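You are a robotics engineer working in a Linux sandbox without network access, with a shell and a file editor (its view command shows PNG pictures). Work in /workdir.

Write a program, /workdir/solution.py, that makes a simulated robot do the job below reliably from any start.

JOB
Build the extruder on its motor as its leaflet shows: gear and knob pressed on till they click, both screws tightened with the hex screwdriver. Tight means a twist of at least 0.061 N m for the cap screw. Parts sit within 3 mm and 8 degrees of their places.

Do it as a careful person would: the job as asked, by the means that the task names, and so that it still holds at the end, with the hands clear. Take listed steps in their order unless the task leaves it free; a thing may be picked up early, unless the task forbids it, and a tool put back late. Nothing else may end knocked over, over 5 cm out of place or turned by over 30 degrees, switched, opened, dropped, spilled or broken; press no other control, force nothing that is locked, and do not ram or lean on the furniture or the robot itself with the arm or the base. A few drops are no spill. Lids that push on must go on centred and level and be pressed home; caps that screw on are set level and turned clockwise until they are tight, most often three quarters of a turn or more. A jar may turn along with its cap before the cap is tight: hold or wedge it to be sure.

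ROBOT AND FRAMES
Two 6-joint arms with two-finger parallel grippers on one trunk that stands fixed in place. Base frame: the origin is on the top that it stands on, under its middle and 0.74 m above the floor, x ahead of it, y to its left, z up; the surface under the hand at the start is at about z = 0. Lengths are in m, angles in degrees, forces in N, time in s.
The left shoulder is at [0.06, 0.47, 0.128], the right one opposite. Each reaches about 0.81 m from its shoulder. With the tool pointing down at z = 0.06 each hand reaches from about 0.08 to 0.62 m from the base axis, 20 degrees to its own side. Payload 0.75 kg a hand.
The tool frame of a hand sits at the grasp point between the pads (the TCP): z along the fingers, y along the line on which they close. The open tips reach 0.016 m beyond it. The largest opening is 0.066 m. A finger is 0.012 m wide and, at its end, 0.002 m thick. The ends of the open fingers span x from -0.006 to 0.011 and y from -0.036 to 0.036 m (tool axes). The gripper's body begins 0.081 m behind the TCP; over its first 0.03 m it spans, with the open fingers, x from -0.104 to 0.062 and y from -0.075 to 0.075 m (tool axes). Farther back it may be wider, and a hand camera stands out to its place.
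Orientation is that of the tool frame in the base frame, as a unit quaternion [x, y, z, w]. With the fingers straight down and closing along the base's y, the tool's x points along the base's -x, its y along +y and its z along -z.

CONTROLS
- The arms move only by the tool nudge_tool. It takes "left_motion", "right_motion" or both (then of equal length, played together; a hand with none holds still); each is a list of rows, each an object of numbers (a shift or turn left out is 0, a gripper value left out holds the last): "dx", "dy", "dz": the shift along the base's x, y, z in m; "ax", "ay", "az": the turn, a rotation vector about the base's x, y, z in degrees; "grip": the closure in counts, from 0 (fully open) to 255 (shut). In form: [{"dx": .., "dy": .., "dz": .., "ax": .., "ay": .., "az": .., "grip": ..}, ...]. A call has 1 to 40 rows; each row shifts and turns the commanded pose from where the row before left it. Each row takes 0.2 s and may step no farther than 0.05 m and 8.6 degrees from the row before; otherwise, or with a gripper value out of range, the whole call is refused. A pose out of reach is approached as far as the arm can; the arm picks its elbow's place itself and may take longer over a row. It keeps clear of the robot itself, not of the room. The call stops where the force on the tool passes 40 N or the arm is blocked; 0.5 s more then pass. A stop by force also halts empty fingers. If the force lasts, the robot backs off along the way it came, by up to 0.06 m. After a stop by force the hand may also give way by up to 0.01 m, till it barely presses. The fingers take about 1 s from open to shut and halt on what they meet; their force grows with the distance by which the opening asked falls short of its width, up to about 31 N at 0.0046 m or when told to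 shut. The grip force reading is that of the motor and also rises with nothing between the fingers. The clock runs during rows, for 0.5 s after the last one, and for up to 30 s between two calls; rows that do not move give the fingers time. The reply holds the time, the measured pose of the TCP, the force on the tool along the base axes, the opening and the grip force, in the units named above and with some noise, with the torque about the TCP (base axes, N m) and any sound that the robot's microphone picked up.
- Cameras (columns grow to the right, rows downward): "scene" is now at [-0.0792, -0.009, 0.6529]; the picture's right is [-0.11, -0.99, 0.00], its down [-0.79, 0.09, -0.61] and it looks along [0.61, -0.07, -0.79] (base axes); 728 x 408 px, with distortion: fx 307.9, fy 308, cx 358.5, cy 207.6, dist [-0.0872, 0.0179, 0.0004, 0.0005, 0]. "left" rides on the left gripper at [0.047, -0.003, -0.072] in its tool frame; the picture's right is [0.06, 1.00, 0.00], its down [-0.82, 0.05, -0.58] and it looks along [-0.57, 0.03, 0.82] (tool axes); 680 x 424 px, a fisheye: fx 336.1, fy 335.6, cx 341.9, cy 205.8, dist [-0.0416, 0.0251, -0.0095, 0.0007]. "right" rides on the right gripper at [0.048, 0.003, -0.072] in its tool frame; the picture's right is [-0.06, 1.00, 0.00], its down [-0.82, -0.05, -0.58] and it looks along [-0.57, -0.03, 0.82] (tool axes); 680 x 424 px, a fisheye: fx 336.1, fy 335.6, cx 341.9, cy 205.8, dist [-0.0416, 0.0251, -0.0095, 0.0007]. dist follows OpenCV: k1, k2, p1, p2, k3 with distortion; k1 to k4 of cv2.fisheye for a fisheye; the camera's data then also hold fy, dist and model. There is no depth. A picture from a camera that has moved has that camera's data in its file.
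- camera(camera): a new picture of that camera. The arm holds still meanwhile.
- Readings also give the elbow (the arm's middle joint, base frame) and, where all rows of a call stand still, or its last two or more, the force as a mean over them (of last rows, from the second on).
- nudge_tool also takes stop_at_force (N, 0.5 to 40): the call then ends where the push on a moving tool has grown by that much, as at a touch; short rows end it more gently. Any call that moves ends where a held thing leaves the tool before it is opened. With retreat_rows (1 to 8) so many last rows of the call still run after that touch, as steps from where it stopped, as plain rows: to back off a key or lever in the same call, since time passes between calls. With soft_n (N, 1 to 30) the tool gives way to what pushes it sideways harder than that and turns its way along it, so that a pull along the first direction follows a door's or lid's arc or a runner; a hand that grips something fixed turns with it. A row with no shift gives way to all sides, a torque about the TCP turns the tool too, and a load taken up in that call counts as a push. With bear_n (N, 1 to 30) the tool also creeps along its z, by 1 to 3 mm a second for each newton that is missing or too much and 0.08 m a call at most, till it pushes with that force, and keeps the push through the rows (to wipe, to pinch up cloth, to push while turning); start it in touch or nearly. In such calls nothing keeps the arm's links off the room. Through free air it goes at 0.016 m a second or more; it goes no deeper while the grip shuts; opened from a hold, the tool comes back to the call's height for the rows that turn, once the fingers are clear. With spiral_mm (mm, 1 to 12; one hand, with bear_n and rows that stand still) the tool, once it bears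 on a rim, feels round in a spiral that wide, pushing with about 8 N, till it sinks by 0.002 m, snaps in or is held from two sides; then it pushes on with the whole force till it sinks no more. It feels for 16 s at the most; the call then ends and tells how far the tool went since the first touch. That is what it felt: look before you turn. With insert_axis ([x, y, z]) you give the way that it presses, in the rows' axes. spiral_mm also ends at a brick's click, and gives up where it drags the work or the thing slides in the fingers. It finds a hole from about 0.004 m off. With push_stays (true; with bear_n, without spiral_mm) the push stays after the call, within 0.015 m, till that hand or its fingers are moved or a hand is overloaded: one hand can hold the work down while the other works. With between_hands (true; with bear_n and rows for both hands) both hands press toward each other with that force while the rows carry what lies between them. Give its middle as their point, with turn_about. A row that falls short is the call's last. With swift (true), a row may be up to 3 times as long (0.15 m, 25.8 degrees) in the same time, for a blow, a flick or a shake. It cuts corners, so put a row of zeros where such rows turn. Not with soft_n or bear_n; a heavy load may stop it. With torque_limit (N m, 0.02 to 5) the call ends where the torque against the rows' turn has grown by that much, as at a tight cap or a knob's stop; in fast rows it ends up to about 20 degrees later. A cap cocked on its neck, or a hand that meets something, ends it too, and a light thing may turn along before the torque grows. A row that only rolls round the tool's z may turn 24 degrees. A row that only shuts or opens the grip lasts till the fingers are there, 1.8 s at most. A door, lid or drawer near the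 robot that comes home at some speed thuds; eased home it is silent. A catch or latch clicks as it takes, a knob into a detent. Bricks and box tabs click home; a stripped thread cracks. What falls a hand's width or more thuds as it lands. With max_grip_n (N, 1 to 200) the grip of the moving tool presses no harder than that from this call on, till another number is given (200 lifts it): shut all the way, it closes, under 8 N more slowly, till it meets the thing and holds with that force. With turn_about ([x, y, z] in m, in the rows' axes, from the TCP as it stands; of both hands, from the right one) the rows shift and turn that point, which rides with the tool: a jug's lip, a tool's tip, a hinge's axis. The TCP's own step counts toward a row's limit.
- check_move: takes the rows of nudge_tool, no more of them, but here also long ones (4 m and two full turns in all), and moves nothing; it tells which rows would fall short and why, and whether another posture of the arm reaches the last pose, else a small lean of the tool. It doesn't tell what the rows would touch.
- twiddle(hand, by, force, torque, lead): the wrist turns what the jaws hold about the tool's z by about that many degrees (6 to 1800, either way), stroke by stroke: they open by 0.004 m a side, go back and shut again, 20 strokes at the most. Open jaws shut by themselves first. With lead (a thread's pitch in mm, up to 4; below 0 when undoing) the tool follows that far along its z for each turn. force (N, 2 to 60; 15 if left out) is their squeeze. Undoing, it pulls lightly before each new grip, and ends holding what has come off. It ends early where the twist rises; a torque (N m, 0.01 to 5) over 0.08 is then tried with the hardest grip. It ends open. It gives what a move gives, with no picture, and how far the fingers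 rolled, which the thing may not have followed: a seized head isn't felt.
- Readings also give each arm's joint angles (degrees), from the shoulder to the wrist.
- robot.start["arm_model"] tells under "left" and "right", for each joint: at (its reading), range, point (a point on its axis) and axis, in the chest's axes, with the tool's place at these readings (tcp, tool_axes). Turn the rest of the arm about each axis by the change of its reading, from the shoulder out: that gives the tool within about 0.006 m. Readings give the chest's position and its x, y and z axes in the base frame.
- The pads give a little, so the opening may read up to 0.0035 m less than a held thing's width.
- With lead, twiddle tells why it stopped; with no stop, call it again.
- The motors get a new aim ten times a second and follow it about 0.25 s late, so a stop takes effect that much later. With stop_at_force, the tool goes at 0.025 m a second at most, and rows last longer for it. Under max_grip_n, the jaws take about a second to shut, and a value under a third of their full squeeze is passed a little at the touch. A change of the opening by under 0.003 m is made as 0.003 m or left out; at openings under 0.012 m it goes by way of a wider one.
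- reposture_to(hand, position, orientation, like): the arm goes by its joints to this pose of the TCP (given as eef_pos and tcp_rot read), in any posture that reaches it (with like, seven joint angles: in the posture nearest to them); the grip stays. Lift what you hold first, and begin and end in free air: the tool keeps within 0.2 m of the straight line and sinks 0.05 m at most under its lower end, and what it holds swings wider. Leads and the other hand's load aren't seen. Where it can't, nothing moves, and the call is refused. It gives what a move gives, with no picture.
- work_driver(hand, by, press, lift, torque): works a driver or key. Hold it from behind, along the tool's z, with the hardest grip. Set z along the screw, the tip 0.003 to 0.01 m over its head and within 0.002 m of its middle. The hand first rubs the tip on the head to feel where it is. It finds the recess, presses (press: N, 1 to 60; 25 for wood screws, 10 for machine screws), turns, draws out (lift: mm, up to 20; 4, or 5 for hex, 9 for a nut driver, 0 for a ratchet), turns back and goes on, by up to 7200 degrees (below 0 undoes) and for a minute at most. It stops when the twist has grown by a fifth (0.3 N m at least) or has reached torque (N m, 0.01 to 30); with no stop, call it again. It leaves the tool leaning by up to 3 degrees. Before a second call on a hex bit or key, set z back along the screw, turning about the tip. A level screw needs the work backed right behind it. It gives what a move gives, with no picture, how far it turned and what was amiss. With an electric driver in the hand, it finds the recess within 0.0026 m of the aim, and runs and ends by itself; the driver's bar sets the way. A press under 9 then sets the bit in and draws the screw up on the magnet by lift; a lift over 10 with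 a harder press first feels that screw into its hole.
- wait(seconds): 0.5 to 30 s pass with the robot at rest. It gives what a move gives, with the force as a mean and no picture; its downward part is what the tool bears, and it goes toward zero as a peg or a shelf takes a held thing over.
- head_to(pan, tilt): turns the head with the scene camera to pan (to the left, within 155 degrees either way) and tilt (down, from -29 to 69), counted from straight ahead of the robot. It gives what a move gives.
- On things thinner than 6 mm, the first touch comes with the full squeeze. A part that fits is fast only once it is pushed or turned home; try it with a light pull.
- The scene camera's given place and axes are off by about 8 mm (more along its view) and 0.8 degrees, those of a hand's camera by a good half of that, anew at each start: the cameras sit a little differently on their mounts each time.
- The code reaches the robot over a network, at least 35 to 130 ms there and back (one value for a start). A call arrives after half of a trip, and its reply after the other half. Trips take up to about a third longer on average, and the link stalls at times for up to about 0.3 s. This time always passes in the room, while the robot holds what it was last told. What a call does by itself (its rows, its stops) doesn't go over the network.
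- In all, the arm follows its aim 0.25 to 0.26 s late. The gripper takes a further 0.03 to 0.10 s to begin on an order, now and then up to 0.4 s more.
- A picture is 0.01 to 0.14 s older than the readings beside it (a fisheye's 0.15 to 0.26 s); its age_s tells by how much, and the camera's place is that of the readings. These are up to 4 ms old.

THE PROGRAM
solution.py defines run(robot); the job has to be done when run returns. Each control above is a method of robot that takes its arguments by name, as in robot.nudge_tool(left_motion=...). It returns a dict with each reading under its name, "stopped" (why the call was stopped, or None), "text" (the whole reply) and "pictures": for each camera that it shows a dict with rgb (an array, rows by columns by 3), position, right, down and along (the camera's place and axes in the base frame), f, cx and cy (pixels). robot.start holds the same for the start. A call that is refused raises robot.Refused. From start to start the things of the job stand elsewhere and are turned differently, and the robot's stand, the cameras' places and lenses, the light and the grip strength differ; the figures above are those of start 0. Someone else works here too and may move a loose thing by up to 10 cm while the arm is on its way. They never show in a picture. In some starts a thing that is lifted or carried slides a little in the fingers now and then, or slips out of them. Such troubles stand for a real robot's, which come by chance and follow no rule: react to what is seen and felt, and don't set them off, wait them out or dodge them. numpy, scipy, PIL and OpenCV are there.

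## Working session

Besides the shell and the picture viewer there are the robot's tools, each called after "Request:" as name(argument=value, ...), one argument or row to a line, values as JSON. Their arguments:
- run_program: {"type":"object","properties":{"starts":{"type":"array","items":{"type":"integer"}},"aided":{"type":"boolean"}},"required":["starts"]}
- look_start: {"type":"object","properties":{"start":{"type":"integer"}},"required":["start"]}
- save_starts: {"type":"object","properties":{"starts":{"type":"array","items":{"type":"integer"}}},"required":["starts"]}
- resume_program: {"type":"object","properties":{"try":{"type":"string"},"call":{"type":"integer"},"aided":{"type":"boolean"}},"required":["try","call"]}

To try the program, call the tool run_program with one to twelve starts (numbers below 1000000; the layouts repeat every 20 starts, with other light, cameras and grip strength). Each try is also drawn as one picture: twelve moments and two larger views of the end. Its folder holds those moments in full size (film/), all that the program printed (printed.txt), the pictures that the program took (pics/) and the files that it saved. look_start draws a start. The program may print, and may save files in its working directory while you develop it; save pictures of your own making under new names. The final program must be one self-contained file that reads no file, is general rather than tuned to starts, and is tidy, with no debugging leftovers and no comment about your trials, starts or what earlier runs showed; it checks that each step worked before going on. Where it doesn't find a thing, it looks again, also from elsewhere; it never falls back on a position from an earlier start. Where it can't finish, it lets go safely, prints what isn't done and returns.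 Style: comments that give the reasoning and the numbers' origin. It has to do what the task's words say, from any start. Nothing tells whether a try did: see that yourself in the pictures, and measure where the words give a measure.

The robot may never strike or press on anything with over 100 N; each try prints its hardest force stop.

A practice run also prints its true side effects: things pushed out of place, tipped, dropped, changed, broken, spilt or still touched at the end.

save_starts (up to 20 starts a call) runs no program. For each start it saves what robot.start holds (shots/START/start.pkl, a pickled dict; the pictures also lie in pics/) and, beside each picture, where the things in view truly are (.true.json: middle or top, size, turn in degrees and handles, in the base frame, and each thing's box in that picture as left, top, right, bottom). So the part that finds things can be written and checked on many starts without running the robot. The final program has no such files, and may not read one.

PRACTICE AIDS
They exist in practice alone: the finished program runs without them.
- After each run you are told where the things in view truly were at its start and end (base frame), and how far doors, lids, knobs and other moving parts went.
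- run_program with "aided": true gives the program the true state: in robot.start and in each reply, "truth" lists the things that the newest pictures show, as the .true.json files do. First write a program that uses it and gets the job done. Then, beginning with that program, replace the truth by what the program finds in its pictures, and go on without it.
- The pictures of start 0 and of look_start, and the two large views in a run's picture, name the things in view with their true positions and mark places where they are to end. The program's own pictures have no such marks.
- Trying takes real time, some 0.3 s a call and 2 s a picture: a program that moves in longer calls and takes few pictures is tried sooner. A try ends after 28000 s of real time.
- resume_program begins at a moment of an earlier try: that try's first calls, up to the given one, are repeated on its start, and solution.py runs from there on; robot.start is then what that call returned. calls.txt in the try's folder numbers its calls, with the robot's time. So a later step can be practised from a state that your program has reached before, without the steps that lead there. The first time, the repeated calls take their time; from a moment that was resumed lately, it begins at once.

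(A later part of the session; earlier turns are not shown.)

```bash
cd /workdir; cat src/70_handle* src/40_parts* src/45_world*
```

```text
# ---------------------------------------------------------------------------------------------
# Taking parts and putting them in
# ---------------------------------------------------------------------------------------------

# A way to hold a part: the fingertips' pose in the part's frame, how far they reach past the point
# that they pinch, and the part's width there.
Hold = namedtuple('Hold', 'cost arm tips depth width')
FREE_SPOTS = list(product((170, 220, 270), range(-160, 161, 40)))      # near the middle, where both arms work well
# Where to try a part that sticks, across and along the closing line. Across it the camera can't well
# tell a part that lies aside from one that lies deeper in the fingers.
PROBES = ((0, 0), (0, 0), (0.8, 0), (-0.8, 0), (0, 0), (0, 0.7), (0, -0.7), (1.5, 0), (-1.5, 0), (0, 0))


def cheapest(options):
    return min(options, key=lambda option: option[0])


class Handler(Kit):
    def carrier(self, part):
        return next((arm for arm in self.arms if arm.load is part), None)

    def jostle(self):
        """After a touch the seated parts may lie anywhere in their play."""
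        for part in self.things:
            if part.seated:
                part.fade(0.6, part.play)

    # Planning

    def awkward(self, arm, tips, width, but=(), rise=40.0):
        """The cost of having the fingers there at that opening, and of coming down from so much higher."""
        cost = max(strain(arm.hand, raised(tips, z) @ inverse(TIPS)) for z in (0, rise))
        if cost == np.inf:
            return cost
        points = moved(tips, hand_points(min(width, OPEN)))
        # The fingertips are placed within a millimetre or two, the hand's body less well.
        margins = 0.04 * length(points - tips[:3, 3])
        gap, room = self.clearance(points, but, margins), self.room(points, margins)
        if gap < -0.5 or (points[:, 2] - margins).min() < 0.5:
            return np.inf
        # The head's picture tells only roughly what else is in the way, so that rules nothing out.
        return cost + 6 / (gap + 1) ** 2 + 40 / (max(room, 0) + 4) ** 2 + max(-room, 0) / 2 + (tilt_of(tips @ DOWN) / 28) ** 2

    def putting(self, part, hold):
        """The cost of putting the part in with this hold, and the pose that suits the hold best."""
        return cheapest((self.awkward(hold.arm, raised(part.base.at @ goal, part.drop) @ hold.tips, hold.width + 3, [part], part.entry + 15), goal)
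                        for goal in part.goals())

    def holds(self, part):
        """The ways to hold the part, each with the cost of putting it in so. Putting asks for more
        precision than taking, and counts for more."""
        holds = []
        for arm, (rank, (point, depth, yaw, width)), lean in product(self.arms, enumerate(part.holds), range(-48, 49, 12)):
            for flip in (0, 180)[:1 + (part.period == 360)]:
                hold = Hold(0.0, arm, hand_pose(point, yaw + flip, lean) @ pose((0, 0, depth)), depth, width)
                # Leant that way, the camera looks down the screw and its head hides its shank.
                blind = part.shape is SCREW and -40 < lean < 0
                holds.append(hold._replace(cost=1.7 * self.putting(part, hold)[0] + 0.7 * rank + 5 * blind))
        return sorted(holds, key=lambda hold: hold.cost)

    def taking(self, part, holds, at):
        """The best of these holds on the part if it lies at that pose. Fingers that would touch the
        table may take it a little higher up."""
        best = holds[0]._replace(cost=np.inf)
        for hold, turned in product(holds, part.turns()):
            if hold.cost < best.cost:
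                tips = at @ turned @ hold.tips
                lift = max(0.0, 1.2 - moved(tips, both_sides(FINGER_POINTS, hold.width + 12))[..., 2].min())
                cost = hold.cost + lift / 2 + self.awkward(hold.arm, raised(tips, lift), hold.width + 12, [part]) if lift < 5 else np.inf
                if cost < best.cost:
                    best = hold._replace(cost=cost, tips=inverse(at) @ raised(tips, lift))
        return best

    @staticmethod
    def present_hold(arm):
        return Hold(0.0, arm, inverse(arm.load.at) @ arm.tips.at, 0.0, arm.held)

    # Taking

    def fetch(self, part):
        """Finds the part and takes it in a hold that serves to put it in. If there is no good one where
        it lies, it is first moved to a better place on the table."""
        for last in (False, True):
            self.find(part)
            holds = self.holds(part)
            direct = self.taking(part, holds, part.at)
            note('PLAN', part.name, direct.arm.hand, direct.cost, 'best put', holds[0].cost, 'lean', tilt_of(direct.tips @ DOWN))
            if holds[0].cost == np.inf:
                raise Setback(f'there is no room to put the {part.name} in')
            if direct.cost < np.inf and (last or part.parent or direct.cost < holds[0].cost + 7):
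                return self.take(part, direct)
            anyhow = self.taking(part, [hold._replace(cost=0.0) for hold in holds], part.at)
            self.set_down(self.take(part, anyhow), holds)
        raise Setback(f'no hold serves for the {part.name}')

    def take(self, part, hold):
        """Comes down on the part in stages, looking again at each, and lifts it."""
        if hold.cost == np.inf:
            raise Setback(f'the fingers cannot get at the {part.name}')
        arm, sockets = hold.arm, [self.holder] * (part.parent is self.holder)
        goal = lambda height: raised(part.at @ hold.tips, height)
        top = moved(part.at, part.shape.corners)[:, 2].max() - goal(0)[2, 3] + 7
        self.travel(arm, arm.tips, goal(top + 25), alone=not self.carrier(part))
        arm.open_to(min(hold.width + 12, OPEN))
        for near in (False, True):
            if near:
                arm.move(arm.tips, goal(top + 3))
                arm.settle(arm.tips, goal(top), 1.0)
            if part not in self.observe(arm, sockets + [part]):
                raise Setback(f'the {part.name} is not where it was')
        if top > 28:
            arm.move(arm.tips, goal(15))
        for gain in (0.7, 0.5, 0.5, 0.4):
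            miss = arm.stroke(arm.tips, goal(0), min(top + 4, 15))
            if np.all(np.abs(twist_of(inverse(goal(0)) @ arm.tips.at)[:3]) < (1.3, 1.6, 1.0)):
                break
            arm.lead = arm.lead + gain * miss
        self.observe(arm, [part])
        self.grasp(part, hold)
        arm.rise(50 if sockets else 25)
        self.observe(arm, [])
        note('held', twist_of(arm.grip.local), arm.width)
        return arm

    def grasp(self, part, hold):
        """Shuts the fingers, which stand round the part. A hand that held it before lets go."""
        arm, giver = hold.arm, self.carrier(part)
        off = twist_of(inverse(part.at @ hold.tips) @ arm.tips.at)
        arm.open_to(0)
        note('took', part.name, off, 'width', arm.width)
        # The pads give by up to 3.5 mm.
        if not -4 < arm.width - hold.width < 2:
            arm.open_to(min(hold.width + 12, OPEN))
            raise Setback(f'the fingers shut to {arm.width:.1f} mm on the {part.name}')
        if giver:
            giver.load = None
            giver.open_to(OPEN)
        # The squeeze centres the part and sets it square to the pads.
        pinch = pose((0, 0, -hold.depth))
        arm.grip.put(arm.tips, pinch, (0.6, 0.25, 0.5, 0.5, 1.2, 0.5))
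        part.put(arm.grip, inverse(hold.tips @ twist(off * (1, 0, 1, 0, 1, 0)) @ pinch), np.zeros(6))
        arm.load, arm.held, part.merit, part.seated = part, hold.width, np.inf, False

    # Putting down

    def lower(self, arm, frame, level):
        """Goes straight down in short steps till the frame is at that level or meets something, which
        shows as lag and a growing push. Gives how far above the level it ended."""
        aimed, push = frame.at[2, 3], 0.0
        while frame.at[2, 3] > level + 0.6 and aimed > level - 3:
            step = min(3.2, max(aimed - level, 1.5))
            push, aimed = 0.8 * push + arm.sink(frame, step), aimed - step
            if push > 4 and frame.at[2, 3] - aimed > 1.5 or frame.at[2, 3] - aimed > 6:
                break
        note('  lower', frame.at[2, 3] - level, 'lag', frame.at[2, 3] - aimed, 'push', push)
        return frame.at[2, 3] - level

    def let_go(self, arm, wider):
        top = moved(arm.load.at, arm.load.shape.corners)[:, 2].max()
        arm.load = None
        arm.open_to(min(arm.held + wider, OPEN))
        arm.rise(max(35, top + 15 - arm.tips.at[2, 3]))
        arm.open_to(OPEN)

    def set_down(self, arm, holds=()):
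        """Puts the part in the fingers on a free spot of the table, where these holds can take it again."""
        part, hold = arm.load, self.present_hold(arm)
        gaps = [min(self.clearance(points), self.room(points)) for points in np.array([[(*spot, 5.0)] for spot in FREE_SPOTS])]
        spots = [FREE_SPOTS[i] for i in np.argsort(-np.minimum(gaps, 50) + 0.05 * length(np.array(FREE_SPOTS) - (190, 0)))[:3]]
        options = []
        for spot, yaw, rest in product(spots, range(0, 360, 30), part.rests):
            at = part.lying(spot, yaw, rest)
            # If the hand is in the way, the part has to fall the last bit; a screw can't stand at all.
            cost, fall = cheapest((self.awkward(arm, raised(at, fall) @ hold.tips, hold.width + 8, [part]) + fall, fall) for fall in (0, 6, 15, 30))
            options.append((cost + 8 * (any(rest) != (part.shape in (SCREW, DRIVER))), raised(at, fall), at))
        options = sorted(options, key=lambda option: option[0])[:24]
        _, goal, _ = cheapest((cost + (min(self.taking(part, holds[:8], at).cost, 50) if holds else 0), goal, at) for cost, goal, at in options)
        self.travel(arm, part, raised(goal, 30))
        self.observe(arm, [])
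        arm.move(part, raised(goal, 10))
        self.lower(arm, part, goal[2, 3])
        self.let_go(arm, 8)
        part.forget()
        part.known = self.inspect(part, moved(goal, part.shape.middle)[:2])

    def insert(self, arm):
        """Lines the part up just over its pin or hole and lowers it. Where it sticks it is raised a
        little, measured and lined up anew, and from the third time on a little to one side or another."""
        part = arm.load
        marks = [self.holder] if part is self.driver else self.marks()
        cost, goal = self.putting(part, self.present_hold(arm))
        if cost == np.inf:
            self.set_down(arm)
            raise Setback(f'the {part.name} has turned too far in the fingers')
        seat = lambda height: raised(part.base.at @ goal, height)
        high = max(part.entry + 15, (SHAFT + 8 - seat(0)[2, 3]) * (part is not self.driver))
        self.travel(arm, part, seat(high))
        arm.grip.loosen((0.3, 0.05, 0.3, 0.1, 0.7, 0.1))
        if marks[0] not in self.observe(arm, marks) and part.shape.radius > 30:
            # A broad part hides the motor, which is then seen past its side.
            arm.move(part, min((pose(side * arm.tips.at[:3, 1]) @ part.at for side in (60, -60)),
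                               key=lambda at: stretch(arm.hand, at @ inverse(part.at) @ arm.tips.at)))
            self.observe(arm, marks)
            arm.move(part, seat(high))
        self.check_hold(arm, seat(0))
        arm.move(part, seat(part.entry + 8))
        arm.settle(part, seat(part.entry + 2.5), 1.0)
        hover = part.entry + 2.5
        for count, probe in enumerate(PROBES):
            self.observe(arm, marks)
            self.check_hold(arm, seat(0))
            note('grip', twist_of(arm.grip.local), 'doubt', np.sqrt(np.diag(self.world.doubt(part, part.base))))
            aside = upright(0, 0, 0, yaw_of(arm.tips.at @ DOWN))[:3, :2] @ probe
            arm.settle(part, pose(aside) @ seat(hover), 0.35 if part.shape is SCREW else 0.6, 8 if hover > part.entry else 5)
            left = self.slide_in(arm, seat)
            note('lowered', twist_of(inverse(seat(0)) @ part.at))
            self.jostle()
            if left < min(4.0, part.entry - part.drop - 3):
                break
            hover = part.drop + left + 2.5 if part.drop + left < part.entry - 7 and count % 3 != 2 else part.entry + 2.5
            arm.rise(seat(hover + 2)[2, 3] - part.at[2, 3], 4)
            arm.grip.loosen((0.15, 0.03, 0.15, 0.1, 2.0, 0.1))
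            arm.stroke(part, seat(hover), 5)
        else:
            raise Setback(f'the {part.name} does not go in')
        self.let_go(arm, 3)
        part.put(part.base, raised(goal, part.proud), np.add(part.play, (0, 0, 0.85, 0, 0, 0)))
        part.seated = part is not self.driver
        if part not in self.observe(arm, marks + [part]) and not self.confirm(part):
            part.forget()
            raise Setback(f'the {part.name} is not in its place')
        note('placed', part.name, twist_of(inverse(goal) @ part.local))

    def check_hold(self, arm, goal):
        """A part that has swung round in the fingers needs a new plan."""
        if length(twist_of(inverse(goal) @ arm.load.at)[3:]) > 9:
            raise Setback(f'the {arm.load.name} has turned in the fingers')

    def slide_in(self, arm, seat):
        """Lowers the part in the fingers. Gives how far above its drop height it stuck. A screw that
        misses its hole gives way in the fingers with hardly a push, so it is looked at on the way."""
        part = arm.load
        if part.shape is SCREW and part.at[2, 3] > seat(part.entry)[2, 3]:
            self.lower(arm, part, seat(part.entry - 4)[2, 3])
            arm.grip.loosen((0.3, 0.03, 0.8, 0.1, 3.0, 0.1))
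            self.observe(arm, [])
            off = (part.at - seat(part.entry))[:3, 3]
            note('  screw tip', off, tilt_of(part.at))
            if off[2] > -1.8 or length(off[:2]) > 2.0:
                return part.entry - part.drop
        return self.lower(arm, part, seat(part.drop)[2, 3])

    def install(self, part):
        self.insert(self.carrier(part) or self.fetch(part))


# ---------------------------------------------------------------------------------------------
# The kit and the hand, as measured in close pictures. Each part's frame is turned like the
# motor's when the part is in its place, with its origin in its underside.
# ---------------------------------------------------------------------------------------------

HOLE = 23.52                      # the motor's pin and tapped holes lie this far from its shaft in x and y
PLATE = 60.2                      # heights over the table: the motor's top,
FLOOR = PLATE + 5.6               # the floor of the body on it,
WALL = PLATE + 21.7               # the top of the body's wall,
LID = WALL + 4.2                  # the top of the cover,
SHAFT, PIN = 98.0, 88.3           # the ends of the shaft and the pin

MOTOR = Shape([box(-42.0, 42.0, -54.95, 54.95, 0, 4.1), box(-34.5, 34.5, -34.5, 34.5, 3, 29, plain=True),
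               box(-27.7, 27.7, -27.7, 27.7, 28, 53.4, plain=True), box(-28.68, 28.68, -28.68, 28.68, 53.4, PLATE),
               Post(0, 0, 3.8, PLATE, SHAFT), Post(HOLE, -HOLE, 2.77, PLATE, PIN)],
              rings=[(-HOLE, side * HOLE, 2.16, PLATE) for side in (1, -1)]
              + [(i * 30.16, j * 45.26, 3.87, 5.7) for i, j in product((1, -1), repeat=2)])
MOTOR_MARKS = Shape(MOTOR.solids[-1:], rings=[(-HOLE, side * HOLE, 2.16, PLATE) for side in (1, -1)])      # tell its two ends apart
BODY = Shape([box(-29.4, 29.4, -29.4, 29.4, 0, 5.6), box(-29.4, -17.13, -29.4, 29.4, 5.6, 21.7),
              box(-17.13, -7.42, 13.73, 28.52, 5.6, 17.35), box(-3.9, 13.0, 14.3, 15.7, 5.6, 8.7, plain=True),
              box(-3.9, 13.0, 28.0, 29.4, 5.6, 8.7, plain=True)],
             rings=[(-HOLE, HOLE, 2.9, 21.7), (-HOLE, -HOLE, 2.9, 21.7), (HOLE, -HOLE, 3.56, 5.6), (0, 0, 4.69, 5.6)])
BUSH = Shape([Post(0, 0, 5.45, 0.3, 15.45)], spacing=0.7)      # its rounded rim makes it look shorter than its 16.1
LEVER = Shape([box(-5.97, 5.97, 6.0, 65.9, 0, 12.6), box(-29.25, -6.0, -6.6, 5.45, 0, 5.7, -6.4),
               Post(0, 0, 8.98, 0, 12.6), Post(-23.5, 2.6, 3.6, 5.7, 12.9)], rings=[(0, 0, 6.65, 12.7)], spacing=1.0)
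SPRING = Shape([Roller(5.35, -11.1, 11.1)], spacing=0.7)
GEAR = Shape([Post(0, 0, 8.6, 0.5, 14)], rings=[(0, 0, 4.58, 14)], spacing=0.7)
BEARING = Shape([Post(0, 0, 11.16, 0.3, 6.8)], rings=[(0, 0, 9.2, 7.1), (0, 0, 5.87, 7.1)], spacing=0.9)
COVER = Shape([box(-29.4, 29.4, -29.4, 29.4, 0, 4.2, plain=True), box(13.92, 20.0, -5.67, 23.81, 4.2, 13.9)],
              rings=[(-HOLE, HOLE, 2.94, 4.2), (-HOLE, -HOLE, 2.94, 4.2), (HOLE, -HOLE, 3.42, 4.2), (0, 0, 4.79, 4.2)],
              lines=[moved(upright(0, 0, 4.2, yaw), [(29.4, -29.4, 0), (29.4, 29.4, 0)]) for yaw in (0, 90, 180, 270)])
SCREW = Shape([Post(0, 0, 2.2, 0.3, 30.6), Post(0, 0, 3.93, 30.6, 35)], spacing=0.6)
KNOB = Shape([Post(0, 0, 13.2, 0, 13.4)], spacing=0.9)
DRIVER = Shape([Solid(np.r_[polygon(6, 6.8, 61.6), polygon(6, 13.7, 71.5), polygon(6, 13.7, 136.5), polygon(6, 9.85, 144.4)]),
                Post(0, 0, 1.9, 0, 61.6)], spacing=1.5)
HOLDER = Shape([box(-19.8, 19.8, -21.7, 99.5, 0, 2.9), box(-9.07, 9.07, 31.9, 91.5, 2.9, 18.9),
                box(-11.75, 11.75, -11.75, 11.75, 2.9, 43.1)], rings=[(0, 21.9, 3.9, 4.1), (0, 0, 2.73, 43.1)], spacing=1.5)
SOCKETS = (79.7, 45.8)            # where the screws stand along the holder, from the driver's hole

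# Their colours, as View.tint gives them.
RED, BLUE, GREEN, YELLOW = (0.8, 0, 0), (-0.4, 0.47, 0), (-0.62, -0.45, 0), (0.22, -0.9, 0)
WHITE, GREY, BLACK = (0, 0, 0.26), (0, 0, -0.7), (0, 0, -1.7)

# The hand is described from the middle of the fingertips' ends, which lies here in the tool's frame.
TIPS = pose((3.8, 0, 14.5))
# A finger's inner face has a far edge, an end, and beside that a near outer edge; y counts outwards.
FAR, FAR_END, NEAR_END, OUTER_END, OUTER = np.array([(-24.5, 5.37, -53.8), (-4.89, -0.16, -0.2), (4.88, -0.02, 0.19),
                                                     (4.88, 1.48, 0.19), (11.82, 16.24, -33.8)])


def surface(corners, counts):
    """A grid over the faces of a six-sided solid, whose corners come in the order of itertools.product."""
    shares = np.array([s for s in product(*(np.linspace(0, 1, n) for n in counts)) if 0 in s or 1 in s])
    return np.prod(np.where(np.array(list(product((0, 1), repeat=3))), shares[:, None], 1 - shares[:, None]), 2) @ corners


def taper(end, root, counts):
    """The surface between two level rectangles, each given as x0, x1, y0, y1, z."""
    return surface(np.array([(x, y, part[4]) for part in (end, root) for x in part[:2] for y in part[2:4]]), counts)


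FINGER = (-5.5, 5.5, 0, 1.8, 0), (-22.7, 14.3, 5, 22, -49), (-30, 22, 6, 25, -95)      # its section at three heights
FINGER_POINTS = np.r_[taper(*FINGER[:2], (17, 8, 4)), taper(*FINGER[1:], (6, 6, 3))]
PALM_POINTS = np.r_[taper((-36, 28, -75, 75, -95), (-36, 28, -75, 75, -145), (4, 6, 12)),
                    taper((-108, 58, -28, 28, -95), (-108, 58, -28, 28, -145), (4, 13, 5)),
                    taper((28, 58, -20, 20, -79), (28, 58, -20, 20, -95), (2, 4, 4)),
                    taper((-40, 32, -36, 36, -145), (-40, 32, -36, 36, -250), (6, 4, 4))]


def both_sides(points, width):
    """Points of one finger, put on both at this opening."""
    out = np.asarray(points, float) + (0, width / 2, 0)
    return np.array([out, out * (1, -1, 1)])


def hand_points(width):
    return np.concatenate([*both_sides(FINGER_POINTS, width), PALM_POINTS])


def finger_solids(width):
    return Shape([Solid(corners, plain=True) for corners in both_sides(taper(*FINGER[:2], (2, 2, 2)), width)])


def finger_edges(width):
    return Shape(lines=both_sides([(FAR, FAR_END), (FAR_END, NEAR_END), (OUTER_END, OUTER)], width).reshape(-1, 2, 3))


# ---------------------------------------------------------------------------------------------
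# What is known of where things are: a tree of frames under one Kalman filter. Every picture of
# a thing corrects the thing, the camera's mount and the arm's joint readings together.
# ---------------------------------------------------------------------------------------------

class Frame:
    """An uncertain pose in a parent frame, or on the table if the parent is None."""

    def __init__(self, world, parent, local, spreads):
        self.world, self.slot = world, slice(len(world.cov), len(world.cov) + len(spreads))
        world.cov = np.pad(world.cov, (0, len(spreads)))
        world.frames.append(self)
        self.put(parent, local, spreads)

    def put(self, parent, local, spreads):
        """Forgets what was known, and starts from this pose with these standard deviations."""
        self.parent, self.local = parent, local
        self.fade(0.0, spreads)

    def fade(self, kept, spreads):
        self.world.cov[self.slot] *= kept
        self.world.cov[:, self.slot] *= kept
        self.loosen(np.sqrt(1 - kept ** 2) * np.array(spreads))

    def loosen(self, spreads):
        self.world.cov[self.slot, self.slot] += np.diag(np.square(spreads))

    def turn_by(self, change):
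        """Takes other axes for the same thing."""
        slopes = carried(inverse(change))
        self.world.cov[self.slot] = slopes @ self.world.cov[self.slot]
        self.world.cov[:, self.slot] = self.world.cov[:, self.slot] @ slopes.T
        self.local = self.local @ change

    @property
    def at(self):
        return self.parent.at @ self.local if self.parent else self.local

    def slopes(self, into):
        """How the frame moves, in the given axes, with each of the filter's unknowns."""
        slopes = self.parent.slopes(into) if self.parent else np.zeros((6, len(self.world.cov)))
        slopes[:, self.slot] = carried(into @ self.at)
        return slopes

    def correct(self, change):
        self.local = self.local @ twist(change)


class Chain(Frame):
    """An arm up to its tool. Its unknowns are how far each joint truly stands from its reading,
    and how much more the shoulder gives when the arm reaches out."""

    def __init__(self, world, hand):
        super().__init__(world, None, np.zeros(7), (1.0, 0.7, 0.7, 2.0, 2.0, 2.5, 0.2))
        self.hand, self.joints = hand, np.zeros(6)

    def errors(self, joints):
        return self.local[:6] + np.eye(6)[1] * self.local[6] * np.sin(np.radians(joints[1]))

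    @property
    def at(self):
        return tool_at(self.hand, self.joints + self.errors(self.joints))

    def slopes(self, into):
        frames = links(self.hand, self.joints + self.errors(self.joints))
        columns = [carried(into @ frame)[:, 3 + axis] for frame, axis in zip(frames, AXES)]
        slopes = np.zeros((6, len(self.world.cov)))
        slopes[:, self.slot] = np.transpose(columns + [columns[1] * np.sin(np.radians(self.joints[1]))])
        return slopes

    def correct(self, change):
        self.local = self.local + change


class World:
    def __init__(self):
        self.frames, self.cov = [], np.zeros((0, 0))

    @staticmethod
    def slopes(frame, other):
        into = inverse(frame.at)
        return frame.slopes(into) - other.slopes(into)

    def doubt(self, frame, other):
        """The covariance of a frame's pose as seen from another, in its own axes."""
        slopes = self.slopes(frame, other)
        return slopes @ self.cov @ slopes.T

    def learn(self, frame, camera, fit, depth=0.003):
        """Takes in a fit. However many edge points it has, shape and lens are only so exact:
        0.1 mm and 0.15 degrees, and that share of the distance."""
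        floor = np.diag(np.square([0.1] * 3 + [0.15] * 3))
        floor[:3, :3] += np.outer(*[depth * inverse(fit.at)[:3, 3]] * 2)
        soften = np.linalg.inv(np.eye(6) + fit.information @ floor)
        information, pull, done = soften @ fit.information, soften @ fit.pull, np.zeros(len(self.cov))
        for _ in range(3):
            slopes = self.slopes(frame, camera)
            off = twist_of(inverse(camera.at @ fit.at) @ frame.at) - slopes @ done
            gain = self.cov @ slopes.T @ np.linalg.inv(np.eye(6) + information @ slopes @ self.cov @ slopes.T)
            change = gain @ (pull - information @ off) - done
            for each in self.frames:
                each.correct(change[each.slot])
            done += change
        self.cov -= gain @ information @ slopes @ self.cov
        self.cov = (self.cov + self.cov.T) / 2
```

```bash
cd /workdir; cat src/60_cell*; cat dev/wrap.py dev/res.py dev/make.sh dev/lg.sh dev/ed.py
```

```text
# ---------------------------------------------------------------------------------------------
# The work place: looking at things and getting about between them
# ---------------------------------------------------------------------------------------------

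ROUND = 15      # a round part looks the same at any yaw; holds on it are tried in these steps
SLIDE = (2.0, 0.1, 2.0, 0.3, 8.0, 0.3)      # how a part may slide between the pads,
SWING = (6.0, 0.3, 6.0, 0.5, 38.0, 0.5)     # and how at the worst


class Thing(Frame):
    """Something on the table, which looks the same after each period of yaw. A fit must score the
    least to count, which is about two thirds of what the thing scores in a close picture."""

    def __init__(self, cell, name, shape, colour, least, period=360):
        super().__init__(cell.world, None, np.eye(4), np.zeros(6))
        self.name, self.shape, self.colour, self.least, self.period = name, shape, colour, least, period
        self.known, self.seated, self.merit = False, False, np.inf
        cell.things.append(self)

    def lying(self, spot, yaw, rest):
        """Its pose on the table with its middle over the spot, tipped by the rest's turn."""
        tipped = upright(0, 0, 0, yaw) @ pose(rotation=turn(rest))
        low = 0.0 if not np.any(rest) and self.shape is not SPRING else moved(tipped, self.shape.corners)[:, 2].min()
        return pose((*(spot - moved(tipped, self.shape.middle)[:2]), -low)) @ tipped

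    def lay(self, spot, spread, yaw=0.0, yaw_spread=90.0, rest=(0, 0, 0)):
        """Supposes it to lie so."""
        self.put(None, self.lying(spot, yaw, rest), np.zeros(6))
        slopes = carried(pose(self.shape.middle, self.local[:3, :3].T))
        level = (0.5, 3.0, 3.0) if np.any(rest) else (0.05, 0.1, 0.1)
        self.world.cov[self.slot, self.slot] = slopes @ np.diag(np.square([spread, spread, *level, yaw_spread])) @ slopes.T

    def forget(self):
        self.put(None, np.eye(4), np.zeros(6))
        self.known = self.seated = False


def hand_pose(point, yaw, lean):
    """Fingers down, then leant towards the hand's camera, which at yaw 0 is on the side of -x."""
    return upright(*point, yaw) @ pose(rotation=turn((0, -lean, 0))) @ DOWN


def spaced(extent, step):
    """Values a step apart that come within half a step of anything up to that extent from zero."""
    count = int(round(extent / step))
    return np.arange(-count, count + 1) * step


class Cell:
    def __init__(self, robot):
        self.robot, self.world, self.things = robot, World(), []
        self.arms = [Arm(robot, self.world, hand) for hand in ('right', 'left')]
        self.head = Frame(self.world, None, np.eye(4), np.zeros(6))
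        self.eye = Frame(self.world, self.head, np.eye(4), (6, 6, 9, 0.7, 0.7, 0.7))
        self.scene = self.distances = None

    def known(self):
        """The things whose places are known, but for those in a hand."""
        return [thing for thing in self.things if thing.known and all(thing is not arm.load for arm in self.arms)]

    # Looking

    def look(self, arm):
        view = arm.picture()
        arm.mask_fingers(view)
        return view

    def look_down(self):
        """A picture of the whole work area from the head, with the arms out of the way."""
        for arm in self.arms:
            self.park(arm)
        self.robot.head_to(pan=0, tilt=66)
        self.robot.wait(seconds=0.5)
        self.scene = View(self.robot.camera(camera='scene')['pictures']['scene'], self.eye)
        self.head.local = self.scene.told

    def map_obstacles(self):
        self.distances = Chart(self.scene, self.known()).distances()

    def paint(self, view, thing):
        """The thing's colour in the picture, scaled so that it sums to 1 over a silhouette full of it."""
        area = np.sum(view.silhouette(thing.shape, inverse(view.camera.at) @ thing.at) & view.free)
        return likeness(view.tint(), thing.colour) * view.free / np.float32(max(area, 30))

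    def search(self, view, thing, paint=None, screens=()):
        """Fits the thing to the picture, trying as widely as its pose is in doubt."""
        into = inverse(view.camera.at)
        expected, shape = into @ thing.at, thing.shape
        sight = unit(moved(expected, shape.middle))
        others = [(other.shape, into @ other.at) for other in self.things if other.known and other is not thing
                  and length(np.cross(moved(into @ other.at, other.shape.middle), sight)) < other.shape.radius + shape.radius]
        others += [(screen, into @ at) for screen, at in screens]
        points, pixels, _, _ = view.outline(shape, expected, others)
        if len(points) < 8:
            return Fit(expected)
        middle = points.mean(0)
        sight, about = moved(expected, middle), carried(pose(-middle))
        doubt = self.world.doubt(thing, view.camera) + 0.04 * np.eye(6)
        centred, along = about @ doubt @ about.T, unit(sight) @ expected[:3, :3]
        deep = np.sqrt(along @ centred[:3, :3] @ along)
        reach = 2.5 * view.focal[0] / length(sight) * np.sqrt(np.trace(centred[:3, :3]) - deep ** 2)
        spin = np.diag([1.0, 1.0, float(thing.period > ROUND)])
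        variances, axes = np.linalg.eigh(spin @ doubt[3:, 3:] @ spin)
        changed = lambda change: expected @ pose(middle) @ twist(change) @ pose(-middle)

        def tries(way, extent):
            # The fit pulls in from some 3 pixels off, so the starts lie 6 pixels apart.
            shift = view.project(moved(changed(way), points)) - pixels
            return np.outer(spaced(extent, 6 / length(shift - shift.mean(0)).max()), way)

        ways = [tries(np.r_[0, 0, 0, axis], min(2 * np.sqrt(abs(variance)), thing.period / 2 if abs(axis[2]) > 0.9 else 180))
                for variance, axis in zip(variances, axes.T)] + [tries(np.r_[along, 0, 0, 0], 2 * deep)]
        starts = [changed(sum(changes)) for changes in product(*ways)]
        return view.find(shape, starts, np.linalg.inv(doubt), reach, others, paint)

    def learn(self, view, thing, fit):
        """Takes in the fit if the picture bears it out."""
        if fit.score < thing.least or fit.count < 25:
            return False
        # Bevels and blur make a thing look some 0.25 mm thicker or thinner, and so nearer or farther.
        self.world.learn(thing, view.camera, fit, max(0.003, 0.25 / thing.shape.thickness))
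        return True

    def measure(self, view, thing):
        """Learns the thing's pose from the picture. A seated part that isn't where it was may have been
        turned on its pin, and is sought more widely."""
        fit = self.search(view, thing, None if thing.seated or thing.colour is GREY else self.paint(view, thing))
        if thing.seated and fit.score < thing.least and fit.count >= 25:
            before = self.world.cov.copy()
            thing.loosen(np.multiply(thing.play, (1.5, 1.5, 1, 1, 1, 5)))
            fit = self.search(view, thing)
            if fit.score < thing.least + 0.1:
                self.world.cov = before
                return False
        return self.learn(view, thing, fit)

    def measure_load(self, view, arm):
        """Learns how the part lies in the fingers. If it fits worse than it did, and much better in
        another pose, it has slid. Bare metal mirrors what is round it, so its colour doesn't count."""
        part, screens = arm.load, [(finger_solids(arm.held + 2.5), arm.tips.at)]
        paint = None if part.colour in (YELLOW, GREY) else 0.4 * self.paint(view, part)
        view = view.unmasked()
        fit = self.search(view, part, paint, screens)
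        for wider in (SLIDE, SWING, SLIDE):
            if fit.score >= part.least and fit.merit() > part.merit - 0.1:
                break
            before = self.world.cov.copy()
            arm.grip.loosen(wider)
            other, self.world.cov = self.search(view, part, paint, screens), before
            if other.merit() > fit.merit() + (0.2 if wider is SWING else 0.1):
                fit, was = other, arm.grip.local
                arm.grip.local = inverse(arm.tips.at) @ view.camera.at @ fit.at @ inverse(part.local)
                note('SLID', part.name, twist_of(inverse(was) @ arm.grip.local), fit.score)
                arm.grip.loosen(SLIDE)
        part.merit = fit.merit()
        return self.learn(view, part, fit)

    def observe(self, arm, things):
        """Takes a picture and learns from it about these things and the one in the fingers. Gives
        those that it bore out."""
        view = self.look(arm)
        seen = [arm.load] if arm.load and self.measure_load(view, arm) else []
        return seen + [thing for thing in things if thing is not arm.load and self.measure(view, thing)]

    # Keeping clear

    def clearance(self, points, but=(), margins=0.0):
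        """How near the points, less their margins, come to any known thing."""
        nearest, margins = 50.0, np.broadcast_to(margins, len(points))
        for thing in self.known():
            if thing not in but:
                local = moved(inverse(thing.at), points)
                near = length(local - thing.shape.middle) - margins < thing.shape.radius + nearest
                if near.any():
                    nearest = min(nearest, (thing.shape.distance(local[near]) - margins[near]).min())
        return nearest

    def room(self, points, margins=0.0):
        """How near they come to whatever else the head's last picture showed."""
        if self.distances is None:
            return 50.0
        cells = np.clip(np.round((points - CELLS[0, 0])[:, :2] / CELL), 0, np.array(CELLS.shape[:2]) - 1).astype(int)
        return (np.maximum(self.distances[tuple(cells.T)], points[:, 2:] - LEVELS).min(1) - margins).min()

    def viewpoint(self, point, distance, yaw=0.0, lean=0.0, arms=None):
        """Brings a hand to a free pose, so far from the point, in which its camera sees the point past
        the fingertips. The yaw wished for counts from the direction in which the arm reaches."""
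        options = []
        for arm in arms or self.arms:
            sight = unit(-(inverse(arm.tips.at) @ arm.camera.at)[:3, 3])
            away = np.asarray(point) - SHOULDERS[arm.hand]
            for more_yaw, other_lean, farther in product(range(-180, 180, 20), range(-20, 70, 10), (0, 50)):
                tips = hand_pose(point, np.degrees(np.arctan2(away[1], away[0])) + yaw + more_yaw, other_lean) @ pose(-(distance + farther) * sight)
                options.append((strain(arm.hand, tips @ inverse(TIPS)) + (more_yaw / 60) ** 2 + ((other_lean - lean) / 20) ** 2
                                + farther / 15 + length(away) / 200, arm, tips))
        for cost, arm, tips in sorted(options, key=lambda option: option[0]):
            points = moved(tips, hand_points(OPEN))
            if cost < np.inf and min(self.clearance(points), self.room(points), points[:, 2].min()) > 22:
                self.travel(arm, arm.tips, tips)
                arm.open_to(OPEN)
                return arm
        return None

    def travel(self, arm, frame, goal, lowest=45.0, alone=True):
        """Up, across and down again, and no higher than it takes to clear everything, so that
        nothing could fall far. The other arm gets out of the way first."""
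        for other in self.arms * alone:
            if other is not arm:
                self.park(other)
        start, points = frame.at, moved(inverse(arm.chain.at) @ arm.tips.at, hand_points(arm.width)[::3])
        if arm.load:
            points = np.r_[points, moved(inverse(arm.chain.at) @ arm.load.at, arm.load.shape.corners)]
        other = cKDTree(np.concatenate([moved(other.tips.at, hand_points(other.width)) for other in self.arms if other is not arm]))
        for height in np.arange(min(start[2, 3], goal[2, 3], 320), 330, 15):
            ends = [raised(at, max(0.0, height - at[2, 3])) for at in (start, goal)]
            first, last = (arm.joints_at(frame, at) for at in ends)
            gap = twist_of(inverse(ends[0]) @ ends[1])
            across = [first + s * (last - first) for s in eased(max(length(gap[:3]) / 28, np.abs(last - first).max() / 7))]
            swept = [moved(tool_at(arm.hand, joints + arm.chain.errors(joints)), points) for joints in [first] + across]
            if min(at[:, 2].min() for at in swept) > lowest and all(self.clearance(at) > 14 and self.room(at) > 8 and other.query(at)[0].min() > 25 for at in swept):
                break
        up, down = (arm.line(frame, a, b, 20) if length((a - b)[:3, 3]) > 1 else [] for a, b in ((start, ends[0]), (ends[1], goal)))
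        arm.lead = np.zeros(6)
        arm.follow(up + across + down)
        arm.recall()

    def park(self, arm):
        """High up at its own side, out of the other arm's way and the head's sight."""
        goal = hand_pose((200, np.sign(SHOULDERS[arm.hand][1]) * 330, 290), 0, 0)
        if length((goal - arm.tips.at)[:3, 3]) > 40:
            self.travel(arm, arm.tips, goal, lowest=100, alone=False)


# ---- development wrapper ----
import pickle, sys, time, traceback
np.set_printoptions(precision=2, suppress=True, linewidth=200)
LOG, SHOTS, CLOCK = [], [], [0.0, 0, 0]
def note(*a):
    LOG.append(f'[{CLOCK[1]:3d} t{CLOCK[0]:.0f} p{CLOCK[2]}] ' + ' '.join(f'{x:.2f}' if isinstance(x, float) else str(x) for x in a))
class Rec:
    def __init__(s, robot): s.r, s.log = robot, []; s.start = robot.start; s.Refused = robot.Refused; s.truth = robot.start.get('truth')
    def __getstate__(s): return {}
    def __getattr__(s, n):
        if n.startswith('__'): raise AttributeError(n)
        def f(**kw):
            CLOCK[1] += 1; r = getattr(s.r, n)(**kw); CLOCK[0] = r.get('time', CLOCK[0]); CLOCK[2] += n == 'camera'
            s.log.append((n, kw, {k: v for k, v in r.items() if k != 'pictures'}))
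            if r.get('truth'): s.truth = r['truth']
            extra = [l for l in r.get('text', '').split('\n') if not l.startswith(('stops so far', 'time', 'left', 'right', 'chest', 'head')) and l]
            if n != 'camera' and (extra or r.get('stopped')): note('  !', n, r.get('stopped'), '|', ' / '.join(extra)[:500])
            return r
        return f
_search = Cell.search
def search(self, view, thing, paint=None, screens=()):
    before = inverse(view.camera.at) @ thing.at
    t = time.process_time(); fit = _search(self, view, thing, paint, screens)
    d = pose(rotation=thing.at[:3, :3]); off = twist_of(d @ inverse(before) @ fit.at @ inverse(d))
    note('   see', thing.name, fit.score, fit.count, 'm', float(fit.match), off, f'{time.process_time() - t:.1f}s')
    free = np.packbits(view.free)
    if SHOTS and np.array_equal(SHOTS[-1]['free'], free): free = SHOTS[-1]['free']
    SHOTS.append(dict(pic=CLOCK[2], name=thing.name, fit=fit.at, score=fit.score, count=fit.count, before=before, camera=view.camera.at,
                      free=free, all={t.name: inverse(view.camera.at) @ t.at for t in self.things if t.known}, scene=not view.fisheye,
                      tips=[inverse(view.camera.at) @ at for _, at in screens], held=[a.load.name for a in self.arms if a.load]))
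    return fit
Cell.search = search
CHECKS, STEP = {}, [0]
def checkpoint(cell, name):
    fr = cell.world.frames; ix = lambda f: None if f is None else fr.index(f)
    keep = ('local', 'joints', 'known', 'seated', 'merit', 'tight')
    CHECKS[name] = pickle.dumps(dict(call=CLOCK[1], step=STEP[0], cov=cell.world.cov, frames=[(ix(f.parent), {k: v for k, v in f.__dict__.items() if k in keep}) for f in fr],
        arms=[({k: getattr(a, k) for k in ('joints', 'width', 'force', 'command', 'lead', 'way', 'moves', 'held')}, ix(a.load)) for a in cell.arms],
        obstacles=None if cell.distances is None else np.packbits(cell.distances < 0),
        start={k: v if k != 'pictures' else {c: dict(p, rgb=np.zeros((8, 8, 3), np.uint8)) for c, p in v.items()} for k, v in cell.robot.start.items() if k != 'truth'}))
    note('CHECKPOINT', name)
def restore(robot):
    import base64, zlib
    st = pickle.loads(zlib.decompress(base64.b64decode(STATE))); robot.start = st['start']; CLOCK[1] = st['call']; STEP[0] = st['step']
    cell = Builder(robot); fr = cell.world.frames; cell.world.cov = st['cov']
    for f, (p, d) in zip(fr, st['frames']): f.parent = None if p is None else fr[p]; f.__dict__.update(d)
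    for a, (d, l) in zip(cell.arms, st['arms']): a.__dict__.update(d); a.load = None if l is None else fr[l]
    if st['obstacles'] is not None:
        m = np.unpackbits(st['obstacles'])[:CELLS[..., 0].size * len(LEVELS)].reshape(*CELLS.shape[:2], -1)
        sp = lambda mask: CELL * cv2.distanceTransform(np.uint8(mask), cv2.DIST_L2, 5)
        cell.distances = np.stack([sp(m[..., i] == 0) - sp(m[..., i] > 0) for i in range(len(LEVELS))], -1)
    return cell
STATE, LAST, HOOK = None, 99, None
def run(robot):
    robot = Rec(robot); t0 = time.process_time()
    try:
        builder = restore(robot) if STATE else Builder(robot)
        steps = builder.steps()
        if HOOK: return HOOK(builder)
        try:
            while STEP[0] < min(len(steps), LAST + 1):
                checkpoint(builder, str(STEP[0])); note('STEP', STEP[0], steps[STEP[0]][0])
                builder.attempt(*steps[STEP[0]]); STEP[0] += 1
            print('Built.')
        except Unfinished as reason:
            print(f'Giving up at step {STEP[0]}: {reason}.'); note('UNFINISHED', reason)
        builder.withdraw()
    except Exception:
        note(traceback.format_exc()); print(traceback.format_exc()[-700:])
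    finally:
        print(f'sim {CLOCK[0]:.0f} s, {CLOCK[1]} calls, {CLOCK[2]} pictures, cpu {time.process_time() - t0:.0f} s')
        open('log.txt', 'w').write('\n'.join(LOG) + '\n'); pickle.dump((robot.log, SHOTS), open('log.pkl', 'wb')); pickle.dump(CHECKS, open('checks.pkl', 'wb'))
import pickle,sys,base64,zlib
C=pickle.load(open(f'/workdir/runs/{sys.argv[1]}/checks.pkl','rb'))
if len(sys.argv)<3: print({k:pickle.loads(v)['call'] for k,v in C.items()})
else:
    open('/workdir/dev/state.py','w').write(f"STATE = {base64.b64encode(zlib.compress(C[sys.argv[2]]))!r}\n"); print('call',pickle.loads(C[sys.argv[2]])['call'])
#!/bin/bash
cd /workdir; cat src/*.py > solution.py; for f in "$@"; do cat dev/$f.py >> solution.py; done; python3 -c "exec(open('solution.py').read())"
#!/bin/bash
# compact log: no per-fit lines
grep -v '  see \|  fingers\|stops so far: [0-9]*, the hardest at [0-9]* N$\|CHECKPOINT\|   ends' /workdir/runs/$1/log.txt | sed 's/  */ /g; s/\[ /[/g' | sed -E "s/^\[[0-9]+ t[0-9]+ (p[0-9]+)\]/\1/; s/(\.[0-9])[0-9]/\1/g" | cut -c1-${2:-150}
def sub(p,a,b):
    p='/workdir/src/'+[f for f in __import__('os').listdir('/workdir/src') if f.startswith(p)][0]
    s=open(p).read(); assert s.count(a)==1,(p,s.count(a),a); open(p,'w').write(s.replace(a,b))
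def cut(p,a,z,b):
    """replace from a up to (not including) z"""
    p='/workdir/src/'+[f for f in __import__('os').listdir('/workdir/src') if f.startswith(p)][0]
    s=open(p).read(); assert s.count(a)==1,(p,s.count(a),a); i=s.index(a); j=s.index(z,i+1) if z else len(s); open(p,'w').write(s[:i]+b+s[j:])
```

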